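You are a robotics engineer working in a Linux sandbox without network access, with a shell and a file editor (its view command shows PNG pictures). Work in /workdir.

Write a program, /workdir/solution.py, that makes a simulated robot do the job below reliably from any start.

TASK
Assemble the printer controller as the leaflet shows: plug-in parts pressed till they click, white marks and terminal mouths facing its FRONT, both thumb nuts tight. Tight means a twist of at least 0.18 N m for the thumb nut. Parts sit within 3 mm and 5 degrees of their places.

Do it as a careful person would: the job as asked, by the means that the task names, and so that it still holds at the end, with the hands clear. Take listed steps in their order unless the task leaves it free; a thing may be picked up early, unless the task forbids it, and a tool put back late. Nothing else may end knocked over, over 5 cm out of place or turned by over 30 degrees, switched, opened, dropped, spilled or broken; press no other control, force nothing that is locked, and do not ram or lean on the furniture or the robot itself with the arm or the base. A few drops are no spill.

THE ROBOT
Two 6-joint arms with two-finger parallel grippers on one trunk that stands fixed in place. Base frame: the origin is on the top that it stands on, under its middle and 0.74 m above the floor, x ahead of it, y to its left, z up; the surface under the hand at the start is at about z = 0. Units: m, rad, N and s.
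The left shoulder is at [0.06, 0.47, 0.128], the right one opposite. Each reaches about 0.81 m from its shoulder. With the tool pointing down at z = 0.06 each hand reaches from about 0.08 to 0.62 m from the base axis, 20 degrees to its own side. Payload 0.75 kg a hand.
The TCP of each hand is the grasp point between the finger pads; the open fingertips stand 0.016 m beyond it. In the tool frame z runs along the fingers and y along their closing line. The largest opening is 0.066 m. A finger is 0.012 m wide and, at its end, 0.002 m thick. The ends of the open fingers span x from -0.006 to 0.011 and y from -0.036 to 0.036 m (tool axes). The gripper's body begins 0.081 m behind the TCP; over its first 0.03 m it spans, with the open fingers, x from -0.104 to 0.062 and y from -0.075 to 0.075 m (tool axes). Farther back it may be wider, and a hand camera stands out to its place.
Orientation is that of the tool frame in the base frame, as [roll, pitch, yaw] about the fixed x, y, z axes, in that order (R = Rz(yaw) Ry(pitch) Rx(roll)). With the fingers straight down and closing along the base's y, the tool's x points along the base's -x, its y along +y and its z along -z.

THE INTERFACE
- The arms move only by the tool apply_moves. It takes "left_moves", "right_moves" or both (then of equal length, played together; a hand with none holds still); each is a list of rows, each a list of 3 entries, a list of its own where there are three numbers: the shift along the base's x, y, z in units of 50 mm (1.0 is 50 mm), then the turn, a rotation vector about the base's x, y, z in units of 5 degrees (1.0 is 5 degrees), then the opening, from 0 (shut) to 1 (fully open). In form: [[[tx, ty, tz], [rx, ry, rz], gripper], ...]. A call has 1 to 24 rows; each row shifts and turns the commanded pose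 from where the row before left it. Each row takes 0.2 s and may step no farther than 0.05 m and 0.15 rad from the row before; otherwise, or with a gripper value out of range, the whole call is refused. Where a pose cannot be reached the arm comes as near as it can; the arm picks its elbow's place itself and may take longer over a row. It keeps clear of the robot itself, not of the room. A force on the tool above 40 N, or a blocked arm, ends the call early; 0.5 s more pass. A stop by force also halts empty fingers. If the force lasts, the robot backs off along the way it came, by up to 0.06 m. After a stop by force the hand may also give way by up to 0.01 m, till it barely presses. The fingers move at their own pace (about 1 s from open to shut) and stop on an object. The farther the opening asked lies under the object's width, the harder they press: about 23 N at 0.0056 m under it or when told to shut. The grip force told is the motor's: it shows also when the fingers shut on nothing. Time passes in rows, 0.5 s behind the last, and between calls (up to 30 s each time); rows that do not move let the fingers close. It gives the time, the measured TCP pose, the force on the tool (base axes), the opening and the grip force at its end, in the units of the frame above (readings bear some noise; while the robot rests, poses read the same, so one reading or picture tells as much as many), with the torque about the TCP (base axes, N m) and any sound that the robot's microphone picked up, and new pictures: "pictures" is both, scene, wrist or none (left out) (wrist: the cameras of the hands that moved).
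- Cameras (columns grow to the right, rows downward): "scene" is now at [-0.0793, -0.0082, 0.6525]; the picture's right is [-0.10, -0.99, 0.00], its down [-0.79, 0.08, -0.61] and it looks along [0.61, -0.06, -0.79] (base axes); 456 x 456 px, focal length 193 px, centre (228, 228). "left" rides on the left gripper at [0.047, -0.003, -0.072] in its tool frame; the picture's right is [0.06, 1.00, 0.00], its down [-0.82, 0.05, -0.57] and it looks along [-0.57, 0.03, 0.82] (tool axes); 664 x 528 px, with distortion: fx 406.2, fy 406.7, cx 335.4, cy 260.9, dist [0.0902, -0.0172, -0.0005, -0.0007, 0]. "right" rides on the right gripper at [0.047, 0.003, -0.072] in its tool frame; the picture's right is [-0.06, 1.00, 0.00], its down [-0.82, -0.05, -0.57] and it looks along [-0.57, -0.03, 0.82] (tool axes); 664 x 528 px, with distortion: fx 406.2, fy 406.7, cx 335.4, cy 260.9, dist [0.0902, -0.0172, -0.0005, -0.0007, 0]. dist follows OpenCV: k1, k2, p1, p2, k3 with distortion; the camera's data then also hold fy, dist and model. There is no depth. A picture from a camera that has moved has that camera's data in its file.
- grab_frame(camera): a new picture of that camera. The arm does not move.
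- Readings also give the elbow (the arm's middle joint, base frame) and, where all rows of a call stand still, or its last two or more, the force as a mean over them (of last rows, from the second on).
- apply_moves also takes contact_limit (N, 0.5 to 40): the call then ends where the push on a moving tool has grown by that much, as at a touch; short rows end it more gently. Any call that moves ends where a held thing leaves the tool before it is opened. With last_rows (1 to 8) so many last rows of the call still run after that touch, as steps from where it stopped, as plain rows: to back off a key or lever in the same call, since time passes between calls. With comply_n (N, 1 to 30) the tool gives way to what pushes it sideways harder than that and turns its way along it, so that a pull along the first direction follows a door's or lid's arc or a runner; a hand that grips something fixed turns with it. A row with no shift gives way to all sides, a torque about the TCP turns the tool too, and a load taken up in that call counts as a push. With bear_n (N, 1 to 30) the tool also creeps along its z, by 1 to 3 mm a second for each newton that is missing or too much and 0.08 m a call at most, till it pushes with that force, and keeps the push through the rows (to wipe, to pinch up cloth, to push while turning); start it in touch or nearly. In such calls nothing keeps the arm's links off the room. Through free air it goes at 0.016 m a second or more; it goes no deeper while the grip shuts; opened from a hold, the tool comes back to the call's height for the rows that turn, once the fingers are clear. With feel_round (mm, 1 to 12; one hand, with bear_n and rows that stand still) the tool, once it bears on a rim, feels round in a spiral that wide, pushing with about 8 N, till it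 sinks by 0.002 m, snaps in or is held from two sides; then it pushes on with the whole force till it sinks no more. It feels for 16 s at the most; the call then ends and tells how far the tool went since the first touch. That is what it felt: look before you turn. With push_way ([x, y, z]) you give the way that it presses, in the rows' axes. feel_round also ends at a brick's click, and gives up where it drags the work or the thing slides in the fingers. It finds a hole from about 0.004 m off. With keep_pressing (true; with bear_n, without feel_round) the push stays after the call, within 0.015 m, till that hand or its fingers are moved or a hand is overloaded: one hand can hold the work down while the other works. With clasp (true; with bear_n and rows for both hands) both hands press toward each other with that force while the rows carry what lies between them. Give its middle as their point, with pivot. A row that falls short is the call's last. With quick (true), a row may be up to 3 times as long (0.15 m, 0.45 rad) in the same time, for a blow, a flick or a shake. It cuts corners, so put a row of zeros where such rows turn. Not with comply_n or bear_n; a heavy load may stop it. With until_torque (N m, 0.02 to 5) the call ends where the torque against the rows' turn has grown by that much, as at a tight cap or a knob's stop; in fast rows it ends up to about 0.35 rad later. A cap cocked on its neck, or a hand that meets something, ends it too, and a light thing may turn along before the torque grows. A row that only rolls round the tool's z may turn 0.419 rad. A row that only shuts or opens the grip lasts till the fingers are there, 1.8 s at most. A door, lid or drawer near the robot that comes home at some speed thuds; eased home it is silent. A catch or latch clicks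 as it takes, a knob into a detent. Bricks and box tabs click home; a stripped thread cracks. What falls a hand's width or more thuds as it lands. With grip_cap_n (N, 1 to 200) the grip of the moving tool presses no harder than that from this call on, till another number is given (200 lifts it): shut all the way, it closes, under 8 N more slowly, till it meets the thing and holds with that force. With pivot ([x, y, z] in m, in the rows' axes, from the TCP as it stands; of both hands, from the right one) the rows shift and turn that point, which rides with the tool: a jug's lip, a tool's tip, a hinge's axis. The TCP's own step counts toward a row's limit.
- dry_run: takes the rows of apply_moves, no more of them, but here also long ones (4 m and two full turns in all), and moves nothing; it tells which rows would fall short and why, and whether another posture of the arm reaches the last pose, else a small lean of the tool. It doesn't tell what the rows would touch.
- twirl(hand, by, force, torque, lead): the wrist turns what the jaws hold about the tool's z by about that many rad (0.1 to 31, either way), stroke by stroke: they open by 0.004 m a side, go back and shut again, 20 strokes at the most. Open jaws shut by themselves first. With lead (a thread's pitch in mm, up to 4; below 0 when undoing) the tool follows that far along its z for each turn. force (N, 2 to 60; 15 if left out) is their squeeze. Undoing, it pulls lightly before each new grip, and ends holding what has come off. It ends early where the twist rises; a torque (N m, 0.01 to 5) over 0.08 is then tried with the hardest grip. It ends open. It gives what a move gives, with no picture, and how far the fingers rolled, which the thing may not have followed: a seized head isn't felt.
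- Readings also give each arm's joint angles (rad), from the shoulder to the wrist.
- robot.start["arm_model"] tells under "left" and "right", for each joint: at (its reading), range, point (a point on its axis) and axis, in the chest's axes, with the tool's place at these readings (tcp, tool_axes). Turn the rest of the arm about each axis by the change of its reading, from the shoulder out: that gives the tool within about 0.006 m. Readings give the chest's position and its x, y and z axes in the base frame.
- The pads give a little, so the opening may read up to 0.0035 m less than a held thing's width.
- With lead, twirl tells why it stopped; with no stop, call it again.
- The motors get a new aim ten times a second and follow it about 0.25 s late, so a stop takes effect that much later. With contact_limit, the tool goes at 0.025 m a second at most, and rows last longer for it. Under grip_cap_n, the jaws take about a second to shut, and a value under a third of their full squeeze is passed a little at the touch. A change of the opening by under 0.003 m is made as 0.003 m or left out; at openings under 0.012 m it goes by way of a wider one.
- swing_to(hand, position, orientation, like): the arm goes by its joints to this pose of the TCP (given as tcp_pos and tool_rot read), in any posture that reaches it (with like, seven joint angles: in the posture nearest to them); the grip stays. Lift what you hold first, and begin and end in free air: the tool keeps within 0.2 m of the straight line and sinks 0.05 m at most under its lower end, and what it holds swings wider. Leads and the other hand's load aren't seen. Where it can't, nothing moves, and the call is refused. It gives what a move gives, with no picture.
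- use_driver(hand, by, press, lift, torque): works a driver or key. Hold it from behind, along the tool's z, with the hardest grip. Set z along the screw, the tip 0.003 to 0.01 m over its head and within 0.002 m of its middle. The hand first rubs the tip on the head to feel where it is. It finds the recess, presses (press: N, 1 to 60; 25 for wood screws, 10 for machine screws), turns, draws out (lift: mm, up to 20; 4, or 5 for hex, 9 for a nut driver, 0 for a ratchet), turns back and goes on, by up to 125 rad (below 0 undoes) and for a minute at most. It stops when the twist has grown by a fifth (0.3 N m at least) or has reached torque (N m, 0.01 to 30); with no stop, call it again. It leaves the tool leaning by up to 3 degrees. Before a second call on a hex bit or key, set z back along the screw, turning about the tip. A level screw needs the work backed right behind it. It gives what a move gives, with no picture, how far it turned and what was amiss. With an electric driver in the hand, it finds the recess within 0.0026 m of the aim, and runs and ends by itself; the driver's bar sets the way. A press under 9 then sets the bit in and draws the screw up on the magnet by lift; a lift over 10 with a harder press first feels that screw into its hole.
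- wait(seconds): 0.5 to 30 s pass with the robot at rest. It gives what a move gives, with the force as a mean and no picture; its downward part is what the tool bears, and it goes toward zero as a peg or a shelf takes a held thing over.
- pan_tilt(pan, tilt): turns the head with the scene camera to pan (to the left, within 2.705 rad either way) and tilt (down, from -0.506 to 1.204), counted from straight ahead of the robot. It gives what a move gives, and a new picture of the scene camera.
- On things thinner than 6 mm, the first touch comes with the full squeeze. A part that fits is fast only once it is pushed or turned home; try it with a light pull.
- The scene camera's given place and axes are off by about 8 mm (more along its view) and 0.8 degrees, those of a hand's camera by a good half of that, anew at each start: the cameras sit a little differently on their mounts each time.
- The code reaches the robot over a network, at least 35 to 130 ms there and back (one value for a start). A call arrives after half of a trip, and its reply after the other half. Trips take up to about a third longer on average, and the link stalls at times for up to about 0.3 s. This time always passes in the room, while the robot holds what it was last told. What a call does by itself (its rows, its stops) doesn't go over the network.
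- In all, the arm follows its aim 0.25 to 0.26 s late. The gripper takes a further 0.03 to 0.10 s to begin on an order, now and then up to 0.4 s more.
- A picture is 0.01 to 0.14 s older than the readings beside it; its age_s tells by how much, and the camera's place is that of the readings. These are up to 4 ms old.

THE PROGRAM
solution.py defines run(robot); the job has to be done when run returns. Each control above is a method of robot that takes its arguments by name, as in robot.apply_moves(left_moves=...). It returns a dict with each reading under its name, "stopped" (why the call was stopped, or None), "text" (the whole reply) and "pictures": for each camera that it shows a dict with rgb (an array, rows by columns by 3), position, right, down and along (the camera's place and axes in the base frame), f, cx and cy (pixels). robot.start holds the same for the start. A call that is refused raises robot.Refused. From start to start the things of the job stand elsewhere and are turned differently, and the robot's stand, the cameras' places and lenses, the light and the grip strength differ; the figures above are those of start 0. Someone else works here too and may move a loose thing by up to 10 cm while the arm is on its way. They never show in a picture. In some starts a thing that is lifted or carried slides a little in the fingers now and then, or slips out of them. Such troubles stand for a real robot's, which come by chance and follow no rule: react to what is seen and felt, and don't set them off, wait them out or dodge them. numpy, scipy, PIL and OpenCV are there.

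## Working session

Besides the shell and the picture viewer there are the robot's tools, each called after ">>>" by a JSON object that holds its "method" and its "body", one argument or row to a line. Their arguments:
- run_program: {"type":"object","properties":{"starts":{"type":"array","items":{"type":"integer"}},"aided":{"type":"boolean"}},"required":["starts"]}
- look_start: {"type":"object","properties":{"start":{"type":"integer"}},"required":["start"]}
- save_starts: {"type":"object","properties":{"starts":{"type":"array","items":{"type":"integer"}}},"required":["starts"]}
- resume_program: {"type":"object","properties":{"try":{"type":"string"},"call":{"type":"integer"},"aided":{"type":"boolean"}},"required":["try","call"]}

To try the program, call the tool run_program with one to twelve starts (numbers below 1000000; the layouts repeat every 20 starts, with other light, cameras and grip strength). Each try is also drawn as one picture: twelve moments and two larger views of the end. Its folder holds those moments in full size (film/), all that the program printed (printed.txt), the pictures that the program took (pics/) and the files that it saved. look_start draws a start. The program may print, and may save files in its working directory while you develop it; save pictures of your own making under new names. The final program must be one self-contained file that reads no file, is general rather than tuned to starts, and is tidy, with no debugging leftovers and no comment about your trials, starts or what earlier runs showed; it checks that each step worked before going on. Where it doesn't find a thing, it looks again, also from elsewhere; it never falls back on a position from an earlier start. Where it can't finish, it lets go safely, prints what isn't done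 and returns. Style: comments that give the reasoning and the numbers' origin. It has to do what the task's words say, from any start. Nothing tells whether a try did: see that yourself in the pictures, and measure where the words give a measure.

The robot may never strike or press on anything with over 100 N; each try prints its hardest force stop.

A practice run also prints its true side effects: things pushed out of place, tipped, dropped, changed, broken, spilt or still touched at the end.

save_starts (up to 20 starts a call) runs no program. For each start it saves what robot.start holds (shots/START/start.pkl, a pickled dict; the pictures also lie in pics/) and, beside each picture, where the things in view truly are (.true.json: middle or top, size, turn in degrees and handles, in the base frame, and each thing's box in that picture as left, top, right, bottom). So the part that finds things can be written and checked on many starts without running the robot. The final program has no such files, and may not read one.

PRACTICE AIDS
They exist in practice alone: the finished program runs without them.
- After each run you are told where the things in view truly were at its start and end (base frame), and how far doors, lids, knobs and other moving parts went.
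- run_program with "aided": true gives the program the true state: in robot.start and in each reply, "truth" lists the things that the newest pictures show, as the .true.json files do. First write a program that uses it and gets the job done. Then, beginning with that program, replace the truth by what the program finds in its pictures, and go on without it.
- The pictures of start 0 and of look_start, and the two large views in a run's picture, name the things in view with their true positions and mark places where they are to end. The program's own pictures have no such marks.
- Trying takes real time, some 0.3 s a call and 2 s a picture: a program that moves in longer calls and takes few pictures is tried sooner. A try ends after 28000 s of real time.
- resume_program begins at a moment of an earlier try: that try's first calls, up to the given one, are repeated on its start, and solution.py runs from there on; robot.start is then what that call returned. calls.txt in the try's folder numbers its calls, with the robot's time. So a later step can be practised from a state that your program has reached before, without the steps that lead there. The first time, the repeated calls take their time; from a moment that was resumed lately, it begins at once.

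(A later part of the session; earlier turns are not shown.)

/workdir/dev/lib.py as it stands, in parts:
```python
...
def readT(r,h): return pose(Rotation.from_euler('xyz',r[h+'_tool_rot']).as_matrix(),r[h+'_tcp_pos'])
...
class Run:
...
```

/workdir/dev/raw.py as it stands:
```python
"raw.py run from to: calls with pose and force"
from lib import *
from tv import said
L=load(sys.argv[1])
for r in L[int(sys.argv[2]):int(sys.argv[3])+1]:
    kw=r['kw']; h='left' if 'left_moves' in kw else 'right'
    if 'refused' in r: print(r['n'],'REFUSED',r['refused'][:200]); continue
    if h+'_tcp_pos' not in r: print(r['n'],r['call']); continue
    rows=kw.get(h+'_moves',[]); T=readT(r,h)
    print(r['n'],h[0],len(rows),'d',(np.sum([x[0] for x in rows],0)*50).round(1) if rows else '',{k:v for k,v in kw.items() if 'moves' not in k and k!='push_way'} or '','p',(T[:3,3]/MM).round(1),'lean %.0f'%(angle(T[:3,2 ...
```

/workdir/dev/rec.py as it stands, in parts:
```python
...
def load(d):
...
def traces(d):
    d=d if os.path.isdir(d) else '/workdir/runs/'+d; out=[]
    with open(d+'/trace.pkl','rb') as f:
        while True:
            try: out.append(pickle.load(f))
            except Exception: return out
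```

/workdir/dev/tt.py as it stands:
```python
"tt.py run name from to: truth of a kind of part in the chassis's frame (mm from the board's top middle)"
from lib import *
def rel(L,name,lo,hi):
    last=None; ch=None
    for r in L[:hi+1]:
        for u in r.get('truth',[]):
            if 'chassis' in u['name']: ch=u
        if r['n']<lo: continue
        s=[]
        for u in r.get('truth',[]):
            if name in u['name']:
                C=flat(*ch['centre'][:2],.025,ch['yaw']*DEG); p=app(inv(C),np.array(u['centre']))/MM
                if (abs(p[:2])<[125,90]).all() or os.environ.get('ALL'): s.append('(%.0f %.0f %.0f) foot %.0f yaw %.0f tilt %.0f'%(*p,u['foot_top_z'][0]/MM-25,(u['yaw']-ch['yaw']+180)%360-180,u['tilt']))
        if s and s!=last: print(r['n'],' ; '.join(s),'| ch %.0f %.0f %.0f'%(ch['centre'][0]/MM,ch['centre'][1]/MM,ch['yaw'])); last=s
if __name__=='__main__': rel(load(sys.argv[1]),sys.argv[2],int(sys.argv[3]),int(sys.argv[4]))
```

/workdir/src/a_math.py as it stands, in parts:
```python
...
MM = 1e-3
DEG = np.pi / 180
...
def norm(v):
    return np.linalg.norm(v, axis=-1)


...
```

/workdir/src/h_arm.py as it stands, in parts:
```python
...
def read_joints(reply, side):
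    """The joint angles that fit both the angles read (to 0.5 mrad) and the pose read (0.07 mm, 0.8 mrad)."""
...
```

```bash
cd /workdir/dev && cat > nu.py <<'E'
from lib import *
from tv import said
for run in sys.argv[1:]:
    R=Run(run); L=R.L; print(run)
    for r in L:
        if 'until_torque' in r['kw'] and 'refused' not in r:
            h='left' if 'left_moves' in r['kw'] else 'right'; p=L[r['n']-1]; q0,q1=read_joints(p,h),read_joints(r,h); T0,T1=readT(p,h),readT(r,h)
            asked=np.sum([x[1][2] for x in r['kw'][h+'_moves']])*5*DEG
            nut=[u for u in r.get('truth',[]) if 'nut' in u['name'] and norm(np.array(u['centre'][:2])-T0[:2,3])<.04]
            print(' ',r['n'],h[0],'rows',len(r['kw'][h+'_moves']),'ask %.2f got %.2f q6 %.2f'%(-asked,q1[5]-q0[5],q1[5]),'d',((T1-T0)[:3,3]/MM).round().astype(int),'tz %.2f>%.2f'%(p[h+'_ft_torque'][2],r[h+'_ft_torque'][2]),'w %.1f>%.1f'%(p[h+'_grip_width']/MM,r[h+'_grip_width']/MM),'G %.0f'%p[h+'_grasp_force'],'z %.0f'%(nut[0]['foot_top_z'][0]/MM) if nut else '',(r['stopped'] or '').split('):')[-1][:42])
E
python nu.py 025_start13 025_start1 025_start10 | cut -c1-170
```

```text
025_start13
  1928 r rows 12 ask 3.15 got 3.14 q6 2.79 d [ 0  0 -1] tz -0.03>0.08 w 24.7>24.3 G 24  
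  1937 r rows 20 ask 5.60 got 5.60 q6 2.80 d [ 0  0 -1] tz 0.05>0.10 w 25.1>25.1 G 24  
  1943 r rows 20 ask 5.59 got 5.59 q6 2.80 d [ 0  0 -2] tz -0.02>0.10 w 24.7>24.3 G 24  
  1952 r rows 20 ask 5.60 got 5.60 q6 2.79 d [ 0  0 -1] tz -0.04>0.08 w 24.7>24.7 G 24  
  1958 r rows 24 ask 2.85 got 2.86 q6 0.06 d [ 1  1 -1] tz 0.01>-0.02 w 25.1>25.1 G 24  
  1959 r rows 24 ask 2.73 got 2.73 q6 2.79 d [-1 -2  0] tz -0.02>0.08 w 25.1>25.1 G 24  
  1973 r rows 24 ask 2.86 got 2.86 q6 0.05 d [ 1  1 -1] tz -0.02>0.03 w 24.3>24.3 G 24  
  1974 r rows 24 ask 2.74 got 2.74 q6 2.80 d [-1 -1 -1] tz 0.03>0.04 w 24.3>24.3 G 24  
  1986 r rows 24 ask 2.86 got 2.85 q6 0.05 d [ 1  1 -1] tz -0.04>0.04 w 24.7>24.7 G 24  
  1987 r rows 24 ask 2.74 got 2.75 q6 2.80 d [-1 -2 -1] tz 0.04>0.06 w 24.7>24.7 G 24  
  1997 r rows 24 ask 2.86 got 1.67 q6 -1.13 d [ 2 -2 -1] tz 0.01>-0.13 w 25.1>24.3 G 24   the torque grew by the amount asked; the 
  1998 r rows 8 ask 0.20 got 0.17 q6 -0.96 d [ 0 -2  0] tz -0.13>0.15 w 24.3>23.6 G 24  
  2012 r rows 24 ask 2.87 got 1.16 q6 -1.66 d [14 -7  0] tz -0.01>0.02 w 24.3>0.0 G 23   the force on the tool passed its limit at
  2013 r rows 8 ask 0.20 got 0.19 q6 -1.47 d [ 0 -1  0] tz 0.02>0.03 w 0.0>0.0 G 0  
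  2027 r rows 24 ask 2.86 got 0.92 q6 -1.88 d [15 -2 -1] tz -0.02>-0.01 w 24.3>0.0 G 24   the held thing left the tool; the command
  2028 r rows 8 ask 0.20 got 0.20 q6 -1.69 d [ 1 -1  0] tz -0.01>0.05 w 0.0>0.0 G 19  
  2041 r rows 24 ask 2.86 got 0.90 q6 -1.90 d [15 -3  0] tz -0.05>-0.05 w 24.3>0.0 G 24   the held thing left the tool; the command
  2042 r rows 8 ask 0.20 got 0.20 q6 -1.70 d [ 1 -1  0] tz -0.05>0.05 w 0.0>0.0 G 19  
  2056 r rows 24 ask 2.86 got 1.51 q6 -1.29 d [ 14 -11  -1] tz 0.00>0.00 w 24.3>0.0 G 24   the held thing left the tool; the command
  2057 r rows 8 ask 0.20 got 0.20 q6 -1.09 d [ 0 -1  0] tz 0.00>-0.02 w 0.0>0.0 G 19  
  2090 r rows 14 ask 1.67 got 0.37 q6 0.06 d [ 1  1 -1] tz -0.01>-0.20 w 25.1>24.3 G 24   the torque grew by the amount asked; the 
  2091 r rows 8 ask 0.20 got 0.03 q6 0.09 d [0 0 0] tz -0.20>-0.03 w 24.3>24.3 G 24   the torque grew by the amount asked; the 
  2163 l rows 19 ask 5.14 got 5.15 q6 2.80 d [-1  0 -2] tz 0.00>0.01 w 24.3>24.3 G 24  
  2177 l rows 20 ask 5.59 got 5.61 q6 2.80 d [ 0  1 -3] tz 0.00>0.03 w 24.3>24.3 G 24  
  2191 l rows 24 ask 2.85 got 2.83 q6 0.02 d [-1  1 -2] tz 0.06>0.03 w 25.1>24.3 G 24  
  2192 l rows 24 ask 2.74 got 2.77 q6 2.79 d [ 1  0 -1] tz 0.03>0.01 w 24.3>24.3 G 24  
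  2206 l rows 24 ask 2.85 got 2.82 q6 0.02 d [ 1 -3 -1] tz -0.02>0.04 w 25.1>25.1 G 24  
  2207 l rows 24 ask 2.74 got 2.77 q6 2.79 d [-1  2 -2] tz 0.04>0.04 w 25.1>24.7 G 24  
  2221 l rows 24 ask 2.86 got 2.83 q6 0.02 d [ 0 -2 -1] tz -0.04>0.06 w 25.1>25.1 G 24  
  2222 l rows 24 ask 2.74 got 2.79 q6 2.81 d [-1  1 -1] tz 0.06>0.03 w 25.1>25.1 G 24  
  2236 l rows 24 ask 2.86 got 2.82 q6 0.01 d [ 0 -2 -1] tz -0.01>0.05 w 24.3>24.3 G 24  
  2237 l rows 24 ask 2.74 got 2.79 q6 2.80 d [-1  1 -1] tz 0.05>-0.02 w 24.3>24.3 G 24  
  2251 l rows 24 ask 2.86 got 2.83 q6 0.02 d [ 1 -3 -1] tz -0.01>0.05 w 24.7>24.7 G 24  
  2252 l rows 24 ask 2.74 got 1.74 q6 1.76 d [-3  1 -1] tz 0.05>-0.19 w 24.7>24.7 G 24   the torque grew by the amount asked; the 
  2253 l rows 8 ask 0.20 got 0.01 q6 1.78 d [0 0 0] tz -0.19>-0.07 w 24.7>24.7 G 24   the torque grew by the amount asked; the 
025_start1
  2342 l rows 8 ask 2.09 got 2.11 q6 2.81 d [-1  3 -1] tz 0.09>0.05 w 24.7>24.8 G 33 z 69 
  2356 l rows 20 ask 5.57 got 5.60 q6 2.80 d [ 1  1 -3] tz -0.02>0.01 w 24.7>24.1 G 33 z 68 
  2370 l rows 20 ask 5.57 got 5.60 q6 2.79 d [ 0  0 -2] tz 0.04>0.04 w 24.5>24.1 G 33 z 67 
  2383 l rows 24 ask 2.84 got 2.83 q6 0.03 d [0 0 0] tz 0.01>0.07 w 24.8>25.0 G 33 z 66 
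  2384 l rows 24 ask 2.72 got 2.77 q6 2.80 d [ 1  0 -2] tz 0.07>-0.02 w 25.0>24.8 G 33 z 66 
  2397 l rows 24 ask 2.84 got 2.82 q6 0.02 d [ 1 -4 -1] tz 0.02>0.09 w 24.7>24.7 G 34 z 65 
  2398 l rows 24 ask 2.72 got 2.77 q6 2.79 d [-2  3 -2] tz 0.09>0.03 w 24.7>24.5 G 33 z 65 
  2411 l rows 24 ask 2.85 got 2.83 q6 0.02 d [ 0 -2  0] tz -0.01>0.15 w 24.5>24.5 G 33 z 65 
  2412 l rows 24 ask 2.73 got 2.78 q6 2.79 d [-1  2 -2] tz 0.15>0.03 w 24.5>24.1 G 33 z 64 
  2426 l rows 24 ask 2.84 got 2.82 q6 0.02 d [ 1 -2 -1] tz 0.03>0.11 w 24.7>24.8 G 33 z 64 
  2427 l rows 24 ask 2.72 got 2.78 q6 2.80 d [-1  2 -2] tz 0.11>0.06 w 24.8>24.5 G 33 z 63 
  2441 l rows 24 ask 2.84 got 2.28 q6 -0.53 d [ 2 -3  0] tz 0.04>-0.29 w 24.8>24.8 G 33 z 63  the torque grew by the amount asked; the 
  2442 l rows 8 ask 0.20 got 0.08 q6 -0.45 d [0 0 0] tz -0.29>-0.02 w 24.8>24.7 G 33 z 63  the torque grew by the amount asked; the 
  2491 r rows 20 ask 5.60 got 5.60 q6 2.79 d [-1  0 -2] tz 0.03>0.03 w 24.8>24.8 G 33 z 68 
  2501 r rows 20 ask 5.60 got 5.59 q6 2.79 d [ 0  1 -2] tz -0.05>0.05 w 24.1>24.1 G 33 z 67 
  2514 r rows 20 ask 5.60 got 5.61 q6 2.80 d [ 0  0 -1] tz 0.01>0.06 w 24.7>24.1 G 33 z 66 
  2526 r rows 24 ask 2.86 got 2.85 q6 0.05 d [-2 -1 -1] tz 0.03>0.04 w 24.8>24.8 G 33 z 66 
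  2527 r rows 24 ask 2.74 got 2.75 q6 2.80 d [ 1  2 -1] tz 0.04>0.01 w 24.8>24.8 G 33 z 65 
  2541 r rows 24 ask 2.86 got 2.84 q6 0.04 d [ 2  1 -1] tz -0.02>0.05 w 24.7>24.7 G 33 z 65 
  2542 r rows 24 ask 2.74 got 2.76 q6 2.79 d [-1 -2 -1] tz 0.05>0.10 w 24.7>24.7 G 33 z 64 
  2556 r rows 24 ask 2.86 got 2.85 q6 0.05 d [ 2  2 -1] tz 0.03>0.02 w 24.1>24.1 G 33 z 64 
  2557 r rows 24 ask 2.74 got 2.75 q6 2.80 d [-2 -2 -1] tz 0.02>0.02 w 24.1>24.3 G 33 z 64 
  2570 r rows 24 ask 2.86 got 2.84 q6 0.04 d [ 2  2 -1] tz -0.02>0.04 w 24.7>24.7 G 33 z 63 
  2571 r rows 24 ask 2.74 got 1.78 q6 1.82 d [ 0 -2 -1] tz 0.04>-0.19 w 24.7>24.7 G 33 z 63  the torque grew by the amount asked; the 
  2572 r rows 8 ask 0.20 got 0.01 q6 1.83 d [0 0 0] tz -0.19>-0.04 w 24.7>24.7 G 33 z 63  the torque grew by the amount asked; the 
025_start10
  2558 l rows 8 ask 2.06 got 2.05 q6 2.79 d [-1  1  0] tz 0.01>0.08 w 24.5>24.2 G 33 z 69 
  2571 l rows 20 ask 5.60 got 5.59 q6 2.79 d [ 1  0 -1] tz -0.03>0.04 w 24.8>24.8 G 33 z 68 
  2577 l rows 20 ask 5.60 got 5.60 q6 2.80 d [ 1  0 -1] tz -0.04>0.01 w 24.5>24.2 G 33 z 67 
  2584 l rows 20 ask 5.60 got 5.61 q6 2.80 d [-1  0 -1] tz 0.05>0.05 w 24.5>24.5 G 33 z 66 
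  2591 l rows 24 ask 2.86 got 2.84 q6 0.04 d [ 0  0 -1] tz 0.01>0.07 w 24.8>24.8 G 33 z 65 
  2592 l rows 24 ask 2.74 got 2.75 q6 2.79 d [0 0 0] tz 0.07>0.02 w 24.8>24.8 G 34 z 65 
  2603 l rows 24 ask 2.86 got 2.85 q6 0.05 d [ 1 -2 -1] tz -0.02>0.01 w 24.5>24.5 G 33 z 65 
  2604 l rows 24 ask 2.74 got 2.75 q6 2.80 d [-2  1 -1] tz 0.01>0.05 w 24.5>24.2 G 33 z 64 
  2618 l rows 24 ask 2.86 got 2.85 q6 0.05 d [ 0  0 -1] tz -0.02>0.07 w 24.5>24.2 G 33 z 64 
  2619 l rows 24 ask 2.74 got 2.75 q6 2.79 d [ 0  0 -1] tz 0.07>0.11 w 24.2>24.2 G 33 z 63 
  2633 l rows 24 ask 2.86 got 2.32 q6 -0.48 d [ 0  0 -1] tz 0.00>-0.28 w 24.8>24.8 G 34 z 63  the torque grew by the amount asked; the 
  2634 l rows 8 ask 0.20 got 0.05 q6 -0.44 d [0 0 0] tz -0.28>-0.01 w 24.8>24.8 G 33 z 63  the torque grew by the amount asked; the 
  2682 r rows 3 ask 0.35 got 0.34 q6 2.79 d [-1  0  0] tz -0.05>0.05 w 24.8>24.8 G 33  
  2691 r rows 20 ask 5.59 got 5.59 q6 2.79 d [ 0 -1 -1] tz -0.05>0.00 w 24.8>24.5 G 33  
  2704 r rows 20 ask 5.59 got 5.59 q6 2.79 d [ 1 -1 -1] tz -0.01>0.01 w 24.2>24.2 G 33  
  2714 r rows 20 ask 5.59 got 5.59 q6 2.79 d [ 1  0 -2] tz -0.02>-0.01 w 24.8>24.8 G 33  
  2722 r rows 20 ask 5.58 got 5.58 q6 2.79 d [ 1 -1 -1] tz -0.05>0.08 w 24.8>24.5 G 33  
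  2731 r rows 24 ask 2.85 got 2.84 q6 0.04 d [ 3  2 -1] tz -0.04>0.02 w 24.2>24.2 G 33  
  2732 r rows 24 ask 2.74 got 2.75 q6 2.79 d [-2 -3 -1] tz 0.02>0.06 w 24.2>24.2 G 33  
  2740 r rows 24 ask 2.85 got 2.84 q6 0.04 d [ 1  1 -1] tz 0.04>0.03 w 24.8>24.8 G 33  
  2741 r rows 24 ask 2.73 got 2.75 q6 2.79 d [-1 -1 -1] tz 0.03>0.03 w 24.8>24.8 G 33  
  2748 r rows 24 ask 2.85 got 2.84 q6 0.04 d [ 3  2 -1] tz -0.05>0.08 w 24.8>24.8 G 33  
  2749 r rows 24 ask 2.74 got 2.75 q6 2.79 d [-2 -3  0] tz 0.08>0.05 w 24.8>24.5 G 33  
  2757 r rows 24 ask 2.86 got 2.84 q6 0.03 d [ 1  1 -1] tz -0.06>0.07 w 24.2>24.2 G 33  
  2758 r rows 24 ask 2.74 got 2.75 q6 2.79 d [-1 -1 -1] tz 0.07>0.08 w 24.2>24.2 G 34  
  2765 r rows 24 ask 2.85 got 2.83 q6 0.03 d [ 0  0 -1] tz -0.01>0.15 w 24.8>24.8 G 33  
  2766 r rows 24 ask 2.73 got 2.75 q6 2.79 d [ 0  0 -1] tz 0.15>0.06 w 24.8>24.8 G 33  
  2773 r rows 24 ask 2.86 got 2.44 q6 -0.37 d [ 1  0 -1] tz 0.02>-0.10 w 24.5>24.2 G 34   the torque grew by the amount asked; the 
  2774 r rows 8 ask 0.20 got 0.03 q6 -0.33 d [0 0 0] tz -0.10>0.00 w 24.2>24.2 G 33   the torque grew by the amount asked; the 
```

```bash
cd /workdir/dev && python tv.py 025_start8 2383 2760 | cut -c1-170 | grep -v " held \[-\?0\.. -\?0\.. -\?0\.. | -\?[012] -\?[012] -\?[012]\]" | head -44; python tt.py 025_start8 nut 2383 2700 | awk 'NR%4==1' | head -20; python tv.py 025_start2 3159 3420 | cut -c1-170 | grep -v " held \[-\?0\.. -\?0\.. -\?0\.. | -\?[012] -\?[012] -\?[012]\]" | head -44
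```

```text
2383 ckpt 16 5089.6
2383 seat 16 thumb nut
2391 stock 3 thum 426,-198,9 t0 w0.54 a0.67 l0.1
2399 stock 6 thum 426,-198,9 t0 w0.53 a0.63 l0.2
2399 move thumb nut right via cost 2.4 tilt 0 lean 0/0 w 25.7 gap 3.5 tip [-3  0  3] y [0 1 0] z [ 0.  0. -1.]
2402 before [0.2 0.0 -0.1 | 0 -0 -0] a 0.71 n 261 
2410 gripped 24.4 of 25.7 [ 0.1  0.5 -0.6]
2429 stock 3 thum 231,1,9 t0 w0.57 a0.59 l0.4
2429 move thumb nut left final cost 0.3 tilt 0 lean 0/0 w 25.7 gap 3.5 tip [-3  0  3] y [0 1 0] z [ 0.  0. -1.]
2434 before [-0.1 0.9 0.2 | -0 -0 -0] a 0.68 n 240 
2449 gripped 25.0 of 25.7 [ 0.5  0.1 -0.7]
2452 held [-0.9 0.2 1.4 | -0 1 0] a 0.58 n 177 w 25.0
2465 hover [0.4 -0.1 15.1 | 0 -0 0] stops so far: 1, the hardest at 40 N
2468 borne [-0.2 -0.4 4.5 | 0 0 0] stops so far: 1, the hardest at 40 N
2468 on the stud [-0.2 -0.4 4.5 | 0 0 0] stops so far: 1, the hardest at 40 N
2565 tight False ('left', np.float64(-7.2018)) ('more', np.float64(0.2)) ('torque', array([-0.03, -0.07,  0.  ]))
2580 tight False ('left', np.float64(-7.4018)) ('more', np.float64(0.1462)) ('torque', array([-0.11, -0.53,  0.16]))
2595 tight False ('left', np.float64(-7.548)) ('more', np.float64(0.196)) ('torque', array([ 0.22,  0.17, -0.03]))
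2610 trouble the fingers missed the thumb nut
2632 stock 7 
2639 stock 3 thum 442,-272,10 t0 w0.67 a0.67 l0.2
2639 move thumb nut right via cost 2.5 tilt 0 lean 7/8 w 25.7 gap 3.5 tip [-2  0  3] y [0 1 0] z [ 0.1  0.  -1. ]
2641 before [0.1 -0.0 0.1 | -0 -0 -0] a 0.59 n 245 
2646 gripped 24.4 of 25.7 [ 0.5 -0.1 -0.1]
2666 stock 3 thum 220,1,9 t0 w0.55 a0.65 l0.3
2666 move thumb nut left final cost 0.5 tilt 0 lean 0/0 w 25.7 gap 3.5 tip [-3  0  6] y [0 1 0] z [ 0.  0. -1.]
2669 before [-0.5 0.7 -0.2 | -0 -0 0] a 0.72 n 256 
2674 gripped 24.8 of 25.7 [ 0.5 -0.2  0.2]
2688 hover [0.3 0.2 14.5 | -0 0 -0] stops so far: 1, the hardest at 40 N
2691 borne [3.1 1.3 10.6 | 1 -1 -0] stops so far: 1, the hardest at 40 N
2693 held [2.3 -0.0 -3.9 | -0 5 0] a 0.62 n 157 w 24.4
2695 chassis [0.3 -0.2 0.3 | -0 0 0] a 0.46 n 792 
2700 chassis [0.1 -0.1 0.1 | -0 0 0] a 0.44 n 774 
2710 hover [0.3 0.3 15.1 | 0 0 -0] stops so far: 1, the hardest at 40 N
2713 borne [1.5 0.5 12.3 | 0 -1 0] stops so far: 1, the hardest at 40 N
2717 chassis [-0.3 0.1 0.1 | -0 0 -0] a 0.40 n 673 
2719 chassis [-0.3 0.1 0.1 | -0 0 -0] a 0.39 n 678 
2722 hover [-0.2 0.3 13.8 | -0 1 -0] stops so far: 1, the hardest at 40 N
2725 borne [0.3 0.8 13.5 | 1 -1 0] stops so far: 1, the hardest at 40 N
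2727 trouble the thumb nut does not go in
2752 stock 3 thum 219,1,9 t0 w0.76 a0.64 l0.4
2752 move thumb nut left final cost 0.3 tilt 0 lean 0/0 w 25.7 gap 3.5 tip [-3  0  3] y [0 1 0] z [ 0.  0. -1.]
2754 before [-0.2 -0.2 0.2 | 0 0 -0] a 0.74 n 253 
2453 (-25 -27 95) foot 87 yaw 14 tilt 1 | ch 349 56 -89
3159 ckpt 14 7041.4
3159 seat 16 thumb nut
3166 stock 3 thum 447,-312,9 t0 w0.80 a0.68 l0.3
3166 move thumb nut right via cost 2.4 tilt 0 lean 0/0 w 25.7 gap 3.5 tip [-3  0  3] y [0 1 0] z [ 0.  0. -1.]
3170 before [-0.0 0.0 0.1 | 0 -0 0] a 0.57 n 261 
3175 gripped 24.6 of 25.7 [ 0.9 -0.4 -0.6]
3193 stock 3 thum 230,50,9 t0 w0.56 a0.62 l0.4
3193 move thumb nut left final cost 0.3 tilt 0 lean 0/0 w 25.7 gap 3.5 tip [-3  0  3] y [0 1 0] z [ 0.  0. -1.]
3198 before [-0.6 0.6 0.5 | -0 -0 -0] a 0.72 n 246 
3204 gripped 24.4 of 25.7 [ 0.2  0.6 -0.4]
3216 hover [0.0 -0.2 14.9 | -0 0 0] stops so far: 1, the hardest at 42 N
3219 borne [-0.9 0.2 5.2 | 0 -0 -0] stops so far: 1, the hardest at 42 N
3219 on the stud [-0.9 0.2 5.2 | 0 -0 -0] stops so far: 1, the hardest at 42 N
3264 trouble the fingers missed the thumb nut
3280 stock 5 red  241,-6,12 t90 w0.96 a0.73 l1.0; blue 344,-83,29 t90 w0.36 a0.64 l0.2
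3287 stock 3 thum 448,-252,9 t0 w0.90 a0.71 l0.2
3287 move thumb nut right via cost 2.5 tilt 0 lean 7/8 w 25.7 gap 3.5 tip [-2  0  3] y [0 1 0] z [ 0.1  0.  -1. ]
3289 before [-0.2 -0.0 0.2 | 0 0 0] a 0.66 n 243 
3295 gripped 24.4 of 25.7 [-0.7  0.9 -0.6]
3313 stock 3 thum 230,-51,9 t0 w0.55 a0.67 l0.3
3313 move thumb nut left final cost 0.5 tilt 0 lean 0/0 w 25.7 gap 3.5 tip [-3  0  6] y [0 1 0] z [ 0.  0. -1.]
3317 before [-0.4 1.0 0.4 | -0 -0 0] a 0.66 n 246 
3323 gripped 24.9 of 25.7 [-0.5 -0.1 -0.8]
3349 hover [0.4 1.4 15.0 | 0 -0 -0] stops so far: 1, the hardest at 42 N
3351 trouble the left arm was stopped: stopped in row 6 (left hand): the force on the tool passed its limit at 41 N ; 
3359 held [-0.0 0.0 -3.7 | -0 0 -0] a 0.65 n 163 w 24.9
3373 stock 3 thum 231,-50,9 t0 w0.71 a0.63 l0.3
3373 move thumb nut left final cost 0.3 tilt 0 lean 0/0 w 25.7 gap 3.5 tip [-3  0  3] y [0 1 0] z [ 0.  0. -1.]
3375 before [0.0 0.1 0.0 | -0 0 0] a 0.69 n 251 
3382 gripped 24.2 of 25.7 [ 0.6 -0.2 -1.2]
3395 trouble the left arm was stopped: stopped in row 2 (left hand): the force on the tool passed its limit at 40 N ; 
3403 held [-1.2 -0.1 -0.9 | -0 2 0] a 0.57 n 159 w 24.2
3418 stock 3 thum 230,-50,9 t0 w0.82 a0.64 l0.3
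3418 move thumb nut left final cost 0.5 tilt 0 lean 0/0 w 25.7 gap 3.5 tip [-3  0  3] y [0 1 0] z [ 0.  0. -1.]
```

```bash
cd /workdir/dev && python nu.py 025_start8 025_start2 | cut -c1-150 | awk '$1<2620 || ($1>3200 && $1<3270) || ($1>3700)' | head -40; python raw.py 025_start2 3248 3264 | cut -c1-120;  python raw.py 025_start8 2596 2610 | cut -c1-120
```

```text
025_start8
  2470 l rows 8 ask 2.01 got 2.01 q6 2.79 d [ 0  1 -1] tz -0.07>-0.02 w 25.0>25.0 G 27  
  2484 l rows 20 ask 5.55 got 5.56 q6 2.78 d [ 0  0 -1] tz -0.06>0.02 w 24.1>24.4 G 27  
  2498 l rows 20 ask 5.57 got 5.57 q6 2.78 d [ 0  0 -1] tz -0.06>0.04 w 24.8>24.8 G 27  
  2511 l rows 24 ask 2.85 got 2.85 q6 0.06 d [-2  3  0] tz -0.04>0.06 w 24.8>24.6 G 28  
  2512 l rows 24 ask 2.73 got 2.72 q6 2.79 d [ 3 -3 -1] tz 0.06>0.06 w 24.6>24.4 G 27  
  2525 l rows 24 ask 2.84 got 2.85 q6 0.07 d [-4  6 -1] tz -0.07>0.10 w 24.1>23.9 G 27  
  2526 l rows 24 ask 2.73 got 2.71 q6 2.78 d [ 7 -5 -1] tz 0.10>0.09 w 23.9>23.9 G 27  
  2537 l rows 24 ask 2.85 got 2.86 q6 0.07 d [-2  4 -1] tz 0.00>0.02 w 24.4>24.4 G 27  
  2538 l rows 24 ask 2.73 got 2.72 q6 2.79 d [ 3 -3 -1] tz 0.02>-0.01 w 24.4>24.4 G 27  
  2550 l rows 24 ask 2.84 got 2.85 q6 0.07 d [-3  4 -1] tz -0.03>0.05 w 24.6>24.4 G 27  
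  2551 l rows 24 ask 2.72 got 2.72 q6 2.79 d [ 4 -3 -1] tz 0.05>-0.02 w 24.4>24.4 G 27  
  2563 l rows 24 ask 2.85 got 2.83 q6 0.04 d [-2  4 -1] tz -0.03>0.22 w 24.1>24.1 G 27  
  2564 l rows 24 ask 2.73 got 2.00 q6 2.04 d [16  7  0] tz 0.22>-0.02 w 24.1>0.0 G 27   the held thing left the tool; the command
  2565 l rows 8 ask 0.20 got 0.20 q6 2.24 d [1 0 1] tz -0.02>0.00 w 0.0>0.0 G 20  
  2579 l rows 24 ask 2.86 got 0.17 q6 -2.62 d [ 0 -3  0] tz -0.02>-0.30 w 24.1>22.9 G 27   the torque grew by the amount asked; the 
  2580 l rows 8 ask 0.20 got 0.15 q6 -2.48 d [-1 -2  0] tz -0.30>0.16 w 22.9>21.2 G 27  
  2594 l rows 24 ask 2.87 got 0.67 q6 -2.16 d [-5 -9  1] tz 0.05>-0.03 w 23.7>0.0 G 27   the held thing left the tool; the command
  2595 l rows 8 ask 0.20 got 0.20 q6 -1.96 d [0 0 0] tz -0.03>-0.03 w 0.0>0.0 G 20  
  3709 l rows 24 ask 2.85 got 2.86 q6 0.06 d [-1  2  0] tz 0.01>0.00 w 24.4>24.4 G 27  
  3710 l rows 24 ask 2.73 got 2.72 q6 2.78 d [ 1 -2 -1] tz 0.00>0.02 w 24.4>24.1 G 27  
  3724 l rows 24 ask 2.84 got 2.86 q6 0.07 d [-1  3 -1] tz 0.00>0.05 w 24.6>24.6 G 27  
  3725 l rows 24 ask 2.73 got 2.72 q6 2.79 d [ 3 -3 -1] tz 0.05>0.03 w 24.6>24.4 G 27  
  3739 l rows 24 ask 2.85 got 2.86 q6 0.06 d [-1  0  0] tz -0.01>0.01 w 25.0>25.0 G 27  
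  3740 l rows 24 ask 2.73 got 2.70 q6 2.77 d [ 0  0 -1] tz 0.01>0.31 w 25.0>24.1 G 27  
  3754 l rows 24 ask 2.85 got 1.34 q6 -1.46 d [-15  -5   1] tz 0.05>-0.05 w 24.6>0.0 G 27   the torque grew by the amount asked; the 
  3755 l rows 8 ask 0.20 got 0.20 q6 -1.26 d [-1 -1  0] tz -0.05>-0.01 w 0.0>0.0 G 20  
  3769 l rows 24 ask 2.86 got 0.74 q6 -2.06 d [-6 -8  0] tz 0.01>0.00 w 24.6>17.6 G 28   the torque grew by the amount asked; the 
  3770 l rows 8 ask 0.20 got 0.17 q6 -1.90 d [-3 -4  1] tz 0.00>-0.03 w 17.6>0.0 G 27   the held thing left the tool; the command
  3784 l rows 24 ask 2.86 got 0.31 q6 -2.48 d [-2 -9  2] tz -0.03>-0.04 w 24.4>0.0 G 27   the torque grew by the amount asked; the 
  3785 l rows 8 ask 0.20 got 0.19 q6 -2.29 d [-2  1  2] tz -0.04>0.05 w 0.0>0.0 G 13  
025_start2
  3221 l rows 8 ask 2.07 got 2.06 q6 2.79 d [-1  2 -1] tz 0.00>0.06 w 24.4>24.2 G 33  
  3235 l rows 20 ask 5.59 got 5.58 q6 2.78 d [ 0  0 -1] tz -0.01>0.05 w 24.9>24.2 G 34  
  3249 l rows 20 ask 5.59 got 5.58 q6 2.79 d [ 2  1 -1] tz 0.07>0.03 w 24.2>24.2 G 33  
3248 l 2 d [ -3.3   1.5 -13.2]  p [391.3 107.   83.5] lean 3 F [-5  4  0] w 24.2 |: 1, the hardest at 42 N
3249 l 20 d [ 0.  0. -0.] {'until_torque': 0.25} p [392.9 108.2  82.5] lean 3 F [1 1 1] w 24.2 |: 1, the hardest at 42 N
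3250 l 2 d [2.4 0.6 7.9]  p [390.5 109.3  82.8] lean 4 F [-4  6 -2] w 24.2 |: 1, the hardest at 42 N
3251 l 1 d [0. 0. 0.]  p [390.8 109.2  83.3] lean 4 F [-1  1 -3] w 35.2 |: 1, the hardest at 42 N
3252 l 2 d [ 0.8 -0.5 -1.8]  p [393.4 108.   89. ] lean 4 F [-8  8  0] w 35.2 |: 1, the hardest at 42 N
3253 l 2 d [ 1.  -1.9 -0.9]  p [394.6 106.2  89.2] lean 4 F [-8  9 -2] w 35.2 |: 1, the hardest at 42 N
3254 l 2 d [-1.1  0.8 -3.4]  p [394.1 105.6  86.9] lean 4 F [-4  4  1] w 35.2 |: 1, the hardest at 42 N
3255 l 2 d [-0.3  0.6 -1.4]  p [394.  105.7  86.8] lean 4 F [-1  1  2] w 35.2 |: 1, the hardest at 42 N
3256 l 17 d [ 0.  0. -0.]  p [394.2 107.9  77.1] lean 4 F [ 4 -4 -1] w 35.2 |: 1, the hardest at 42 N
3257 l 2 d [ 0.8 -1.5  5.5]  p [394.3 107.2  76.9] lean 4 F [ 7 -8 -2] w 35.2 |: 1, the hardest at 42 N
3258 l 2 d [-0.5 -0.1  4.1]  p [393.8 107.4  78. ] lean 4 F [ 2 -1 -6] w 35.2 |: 1, the hardest at 42 N
3259 l 2 d [-0.2 -0.3  3.8]  p [393.5 105.8  83.3] lean 4 F [ 6 -6 -3] w 35.2 |: 1, the hardest at 42 N
3260 l 2 d [0.2 0.6 0.9]  p [393.5 105.9  84.8] lean 3 F [ 5 -5 -4] w 35.2 |: 1, the hardest at 42 N
3261 l 1 d [0. 0. 0.]  p [390.5 103.5  85.3] lean 3 F [ 7 -9  0] w 22.0 |: 1, the hardest at 42 N
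3262 l 2 d [-3.9 -2.1 -3.6]  p [390.4 103.6  85.4] lean 3 F [ 5 -5  0] w 22.0 |: 1, the hardest at 42 N
3263 l 1 d [0. 0. 0.]  p [390.2 103.5  85.5] lean 3 F [ 6 -7  0] w 36.1 |: 1, the hardest at 42 N
3264 l 6 d [-0.2  0.1 24.6]  p [389.7 103.7 104.3] lean 3 F [ 2 -2 -4] w 36.1 |: 1, the hardest at 42 N
2596 l 2 d [ 1.8 -2.5 11.5]  p [377.3 126.5  90.6] lean 4 F [ 3 -3 -6] w 0.0 |: 1, the hardest at 40 N
2597 l 1 d [0. 0. 0.]  p [377.9 126.   92.2] lean 5 F [ 7 -7 -2] w 35.9 |: 1, the hardest at 40 N
2598 l 2 d [ 4.7  7.6 -5.3]  p [383.2 130.7  92.6] lean 4 F [ 4 -4 -2] w 35.9 |: 1, the hardest at 40 N
2599 l 2 d [ 1.5  4.6 -3.3]  p [382.7 131.9  91.4] lean 4 F [ 3 -6 -1] w 36.1 |: 1, the hardest at 40 N
2600 l 2 d [ 1.8  3.8 -2.6]  p [382.3 132.9  90.2] lean 4 F [ 1 -5  0] w 36.1 |: 1, the hardest at 40 N
2601 l 2 d [ 2.   3.2 -1.9]  p [381.8 133.8  89.5] lean 4 F [ 1 -6  1] w 36.1 |: 1, the hardest at 40 N
2602 l 4 d [0. 0. 0.]  p [385.4 143.   89.2] lean 2 F [-3  2  1] w 36.3 |: 1, the hardest at 40 N
2603 l 2 d [4.3 3.1 0.8]  p [385.6 142.6  89.9] lean 2 F [-11   8  -1] w 36.5 |: 1, the hardest at 40 N
2604 l 2 d [ 0.2 -3.2 -1. ]  p [385.8 141.6  89.4] lean 1 F [-9  6  0] w 36.5 |: 1, the hardest at 40 N
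2605 l 2 d [-0.7 -2.5 -1.4]  p [387.7 140.2  88.4] lean 1 F [-7  6  1] w 36.1 |: 1, the hardest at 40 N
2606 l 2 d [-2.3 -0.4 -2.5]  p [388.8 139.2  88.2] lean 2 F [-5  3  1] w 36.1 |: 1, the hardest at 40 N
2607 l 1 d [0. 0. 0.]  p [385.2 131.3  89. ] lean 3 F [-2 -3  3] w 0.0 |: 1, the hardest at 40 N
2608 l 2 d [-1.8 -8.3  5.9]  p [385.3 131.3  89.1] lean 3 F [-2  2 -1] w 0.0 |: 1, the hardest at 40 N
2609 l 1 d [0. 0. 0.]  p [390.7 133.3  90.2] lean 3 F [ 1 -2 -1] w 35.9 |: 1, the hardest at 40 N
2610 l 6 d [ 1.5 -1.8 24.1]  p [390.6 133.  103.2] lean 3 F [ 2 -2 -6] w 35.9 |: 1, the hardest at 40 N
```

```bash
cd /workdir/dev && cat > ch.py <<'E'
"ch.py run...: when the chassis moved"
from lib import *
from tv import said
for run in sys.argv[1:]:
    L=load(run); last=None; out=[]; tr=traces(run); seats=[(t['n'],t['k']) for t in tr if t['kind']=='seat']
    for r in L:
        for u in r.get('truth',[]):
            if 'chassis' in u['name']:
                p=np.r_[np.array(u['centre'][:2])/MM,u['yaw']]
                if last is None: last=p; ln=0
                if norm(p-last)>2.5: out.append('%d-%d(s%d):%s'%(ln,r['n'],([k for n,k in seats if n<=r['n']] or [-1])[-1],(p-last).round().astype(int).tolist())); last=p
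                ln=r['n']
    print(run,' '.join(out))
E
python ch.py 025_start{1,2,8,10,13}
```

```text
025_start1 718-719(s6):[-4, -5, -3]
025_start2 767-768(s6):[-2, -3, -2] 3249-3250(s16):[-3, 2, 2]
025_start8 378-379(s4):[1, 3, 0] 1299-1300(s7):[2, 2, 1] 2578-2579(s16):[-1, 3, 1] 2606-2607(s16):[-1, 3, 2] 3076-3077(s16):[2, -2, -1] 3173-3174(s16):[-3, 1, 2] 3175-3176(s16):[-4, 1, 1] 3176-3177(s16):[3, 38, 1] 3559-3560(s16):[2, -2, -1] 3738-3739(s17):[-1, 3, 0] 3783-3784(s17):[-1, 4, 1] 3794-3795(s17):[-4, 6, 0]
025_start10 
025_start13 446-447(s6):[-3, -5, 1] 447-448(s6):[-4, -7, 1] 606-607(s6):[2, -2, -1] 1792-1793(s13):[-3, -4, -1]
```

```bash
cd /workdir/dev && python tv.py 025_start8 98 190 | cut -c1-200 | head -30; python raw.py 025_start8 126 137 | cut -c1-150; python tt.py 025_start8 "main board" 120 137;  python raw.py 025_start1 1386 1397 | cut -c1-100 | tail -5;  python raw.py 025_start2 2806 2817 | cut -c1-100 | tail -5;  python raw.py 025_start1 938 949 | cut -c1-100 | tail -5
```

```text
98 ckpt 0 279.0
98 seat 0 main board
103 move main board left final cost 0.0 tilt 0 lean 0/0 w 36.2 gap 3.5 tip [ 0 -1 10] y [-1  0  0] z [ 0.  0. -1.]
105 before [-0.0 0.0 0.5 | -0 -0 0] a 0.76 n 1746 
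109 gripped 35.3 of 36.2 [ 0.2  0.5 -0.6]
112 held [0.1 -0.1 -1.0 | 0 -0 -0] a 0.68 n 1360 w 35.3
114 held [0.0 0.0 -0.0 | -0 0 0] a 0.65 n 1331 w 35.3
114 chassis [0.0 0.0 0.0 | 0 0 0] a 0.00 n 0 
119 held [0.0 0.0 -0.1 | -0 -0 0] a 0.66 n 1344 w 35.3
119 chassis [0.0 0.0 0.0 | 0 0 0] a 0.00 n 0 
129 hover [-0.3 -0.5 53.6 | -0 0 -0] 
131 borne [0.8 0.2 51.9 | 0 -0 0] 
132 borne [0.7 -1.3 46.3 | 0 0 0] the left tool went since the first touch: [-0.0014, -0.0002, -0.0057] stopped in row 5 (left hand): it sank an
136 trouble the left arm was stopped: stopped in row 2 (left hand): the force on the tool passed its limit at 40 N ; 
144 held [-5.9 -0.4 -7.4 | 3 -28 1] a 0.61 n 1343 w 35.7
155 move main board left final cost 0.0 tilt 0 lean 0/0 w 36.2 gap 3.5 tip [ 0 -3 10] y [1 0 0] z [ 0.  0. -1.]
158 before [0.2 -0.2 0.2 | -0 -1 0] a 0.78 n 1672 
164 gripped 35.3 of 36.2 [-0.2  0.3 -0.9]
167 held [-0.2 0.0 -0.3 | 0 0 0] a 0.67 n 1324 w 35.3
169 held [0.0 -0.0 0.0 | -0 0 -0] a 0.68 n 1343 w 35.3
169 chassis [0.0 0.0 0.0 | 0 0 0] a 0.00 n 0 
173 held [0.0 -0.0 -0.0 | 0 -0 -0] a 0.67 n 1342 w 35.3
173 chassis [0.0 0.0 0.0 | 0 0 0] a 0.00 n 0 
173 hover [0.3 0.1 55.2 | 0 0 0] stops so far: 1, the hardest at 40 N
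175 borne [-0.5 -0.0 30.9 | -0 0 0] stops so far: 1, the hardest at 40 N
178 over [-0.0 -0.1 4.8 | -0 0 0] stops so far: 1, the hardest at 40 N
179 down [0.1 0.6 0.9 | -0 -0 -0] stops so far: 1, the hardest at 40 N
187 result [-0.1 0.2 0.1 | 0 -0 0] a 0.75
188 ckpt 1 461.7
188 seat 1 motor driver
126 l 2 d [0.3 0.  0.5]  p [345.5  35.3 103.1] lean 3 F [-3  4  0] w 35.3 
127 l 2 d [0.3 0.  0.4]  p [345.5  35.3 103.1] lean 3 F [0 0 1] w 35.3 
128 l 2 d [0.3 0.  0.4]  p [345.5  35.3 103.1] lean 3 F [-1  0  2] w 35.3 
129 l 2 d [0.3 0.  0.4]  p [345.4  35.6 103.2] lean 3 F [-7 11 -2] w 35.3 
130 l 5 d [ 0.2  0.2 -7. ]  p [346.1  34.6 101.6] lean 3 F [ 1 -3  7] w 35.3 
131 l 6 d [0. 0. 0.] {'bear_n': 5} p [346.1  34.6 101.5] lean 3 F [ 1 -2  7] w 35.3 
132 l 5 d [0. 0. 0.] {'bear_n': 5, 'feel_round': 2.5} p [344.6  34.7  95.9] lean 3 F [ 1 -3  1] w 35.3 the left tool went since the first touch: [-0.0
133 l 15 d [  2.2   0.5 -33.5]  p [346.5  32.2  77.2] lean 4 F [-1  3 11] w 35.7 
134 l 2 d [ -0.2   1.8 -12.9]  p [346.5  32.   75.8] lean 4 F [-2  1 24] w 35.7 
135 l 2 d [ -0.1   2.  -12.1]  p [346.7  31.7  74.5] lean 4 F [-5  5 30] w 35.9 
136 l 2 d [ -0.3   2.2 -11.3]  p [346.7  31.   71.9] lean 4 F [-2  4  0] w 35.9 |: 1, the hardest at 40 N stopped in row 2 (left hand): the force on t
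137 l 9 d [ 1.3 -2.2 68.1]  p [348.5  27.9 126.2] lean 4 F [ 3 -3 -5] w 35.7 |: 1, the hardest at 40 N
120 (14 0 65) foot 53 yaw 0 tilt 0 | ch 345 50 -90
121 (13 1 65) foot 53 yaw 0 tilt 0 | ch 345 50 -90
124 (13 1 64) foot 52 yaw 0 tilt 0 | ch 345 50 -90
125 (12 0 63) foot 50 yaw 0 tilt 0 | ch 345 50 -90
127 (12 0 62) foot 50 yaw 0 tilt 0 | ch 345 50 -90
129 (12 0 63) foot 50 yaw 0 tilt 0 | ch 345 50 -90
130 (13 1 61) foot 48 yaw 0 tilt 1 | ch 345 50 -90
132 (13 0 56) foot 34 yaw 0 tilt 9 | ch 345 50 -90
133 (16 3 38) foot -8 yaw -3 tilt 29 | ch 345 50 -90
134 (16 3 37) foot -10 yaw -3 tilt 29 | ch 345 50 -90
136 (17 2 37) foot -10 yaw -3 tilt 29 | ch 345 50 -90
137 (20 5 91) foot 42 yaw -3 tilt 30 | ch 345 50 -90
1393 l 2 d [-0.6  0.1 -2.8]  p [312.1 200.1  33.1] lean 23 F [ 1  0 26] w 20.3 |: 2, the hardest at 
1394 l 2 d [-0.6  0.  -2.7]  p [312.1 200.1  33.1] lean 23 F [-5  7 30] w 20.3 |: 2, the hardest at 
1395 l 2 d [-0.6  0.  -2.7]  p [312.1 200.1  33. ] lean 23 F [-3  7 33] w 20.3 |: 2, the hardest at 
1396 l 2 d [-0.6  0.1 -2.7]  p [312.2 200.2  32.9] lean 23 F [ 2 -2  3] w 20.3 |: 3, the hardest at 
1397 l 7 d [ 3.9 -3.6 42.7]  p [314.5 198.   67.3] lean 22 F [ 1  0 -7] w 20.3 |: 3, the hardest at 
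2813 l 2 d [-1.2  1.3 -2.2]  p [296.7 214.3  41.7] lean 1 F [-3  3 30] w 11.9 
2814 l 2 d [-1.3  1.3 -2.2]  p [296.7 214.3  41.5] lean 1 F [-1  0 34] w 11.9 
2815 l 2 d [-1.3  1.3 -2.1]  p [296.8 214.3  41.4] lean 1 F [-1  0 34] w 11.9 
2816 l 8 d [-1.8  1.8 -9.7]  p [296.4 214.9  33.6] lean 2 F [-1  2  0] w 11.9 |: 1, the hardest at 4
2817 l 9 d [ 3.7 -3.8 58.6]  p [298.5 211.7  84.4] lean 1 F [ 0 -1 -5] w 11.9 |: 1, the hardest at 4
945 r 7 d [ -1.4  -1.9 -20.1]  p [ 158.3 -197.9   24. ] lean 66 F [0 2 4] w 4.3 
946 r 5 d [-0.7  2.1 -5.1]  p [ 157.8 -197.7   23.1] lean 66 F [-2 -8 21] w 4.3 
947 r 2 d [ 0.3  0.3 -1.6]  p [ 157.5 -197.3   23.2] lean 66 F [ -3 -12  30] w 4.3 
948 r 2 d [ 0.4 -0.3 -1.7]  p [ 157.2 -197.1   23.2] lean 66 F [0 0 5] w 4.3 |: 1, the hardest at 40
949 r 12 d [-2.4  3.1 69. ]  p [ 155.8 -196.7   88.6] lean 66 F [ 1 -2 -3] w 4.3 |: 1, the hardest a
```

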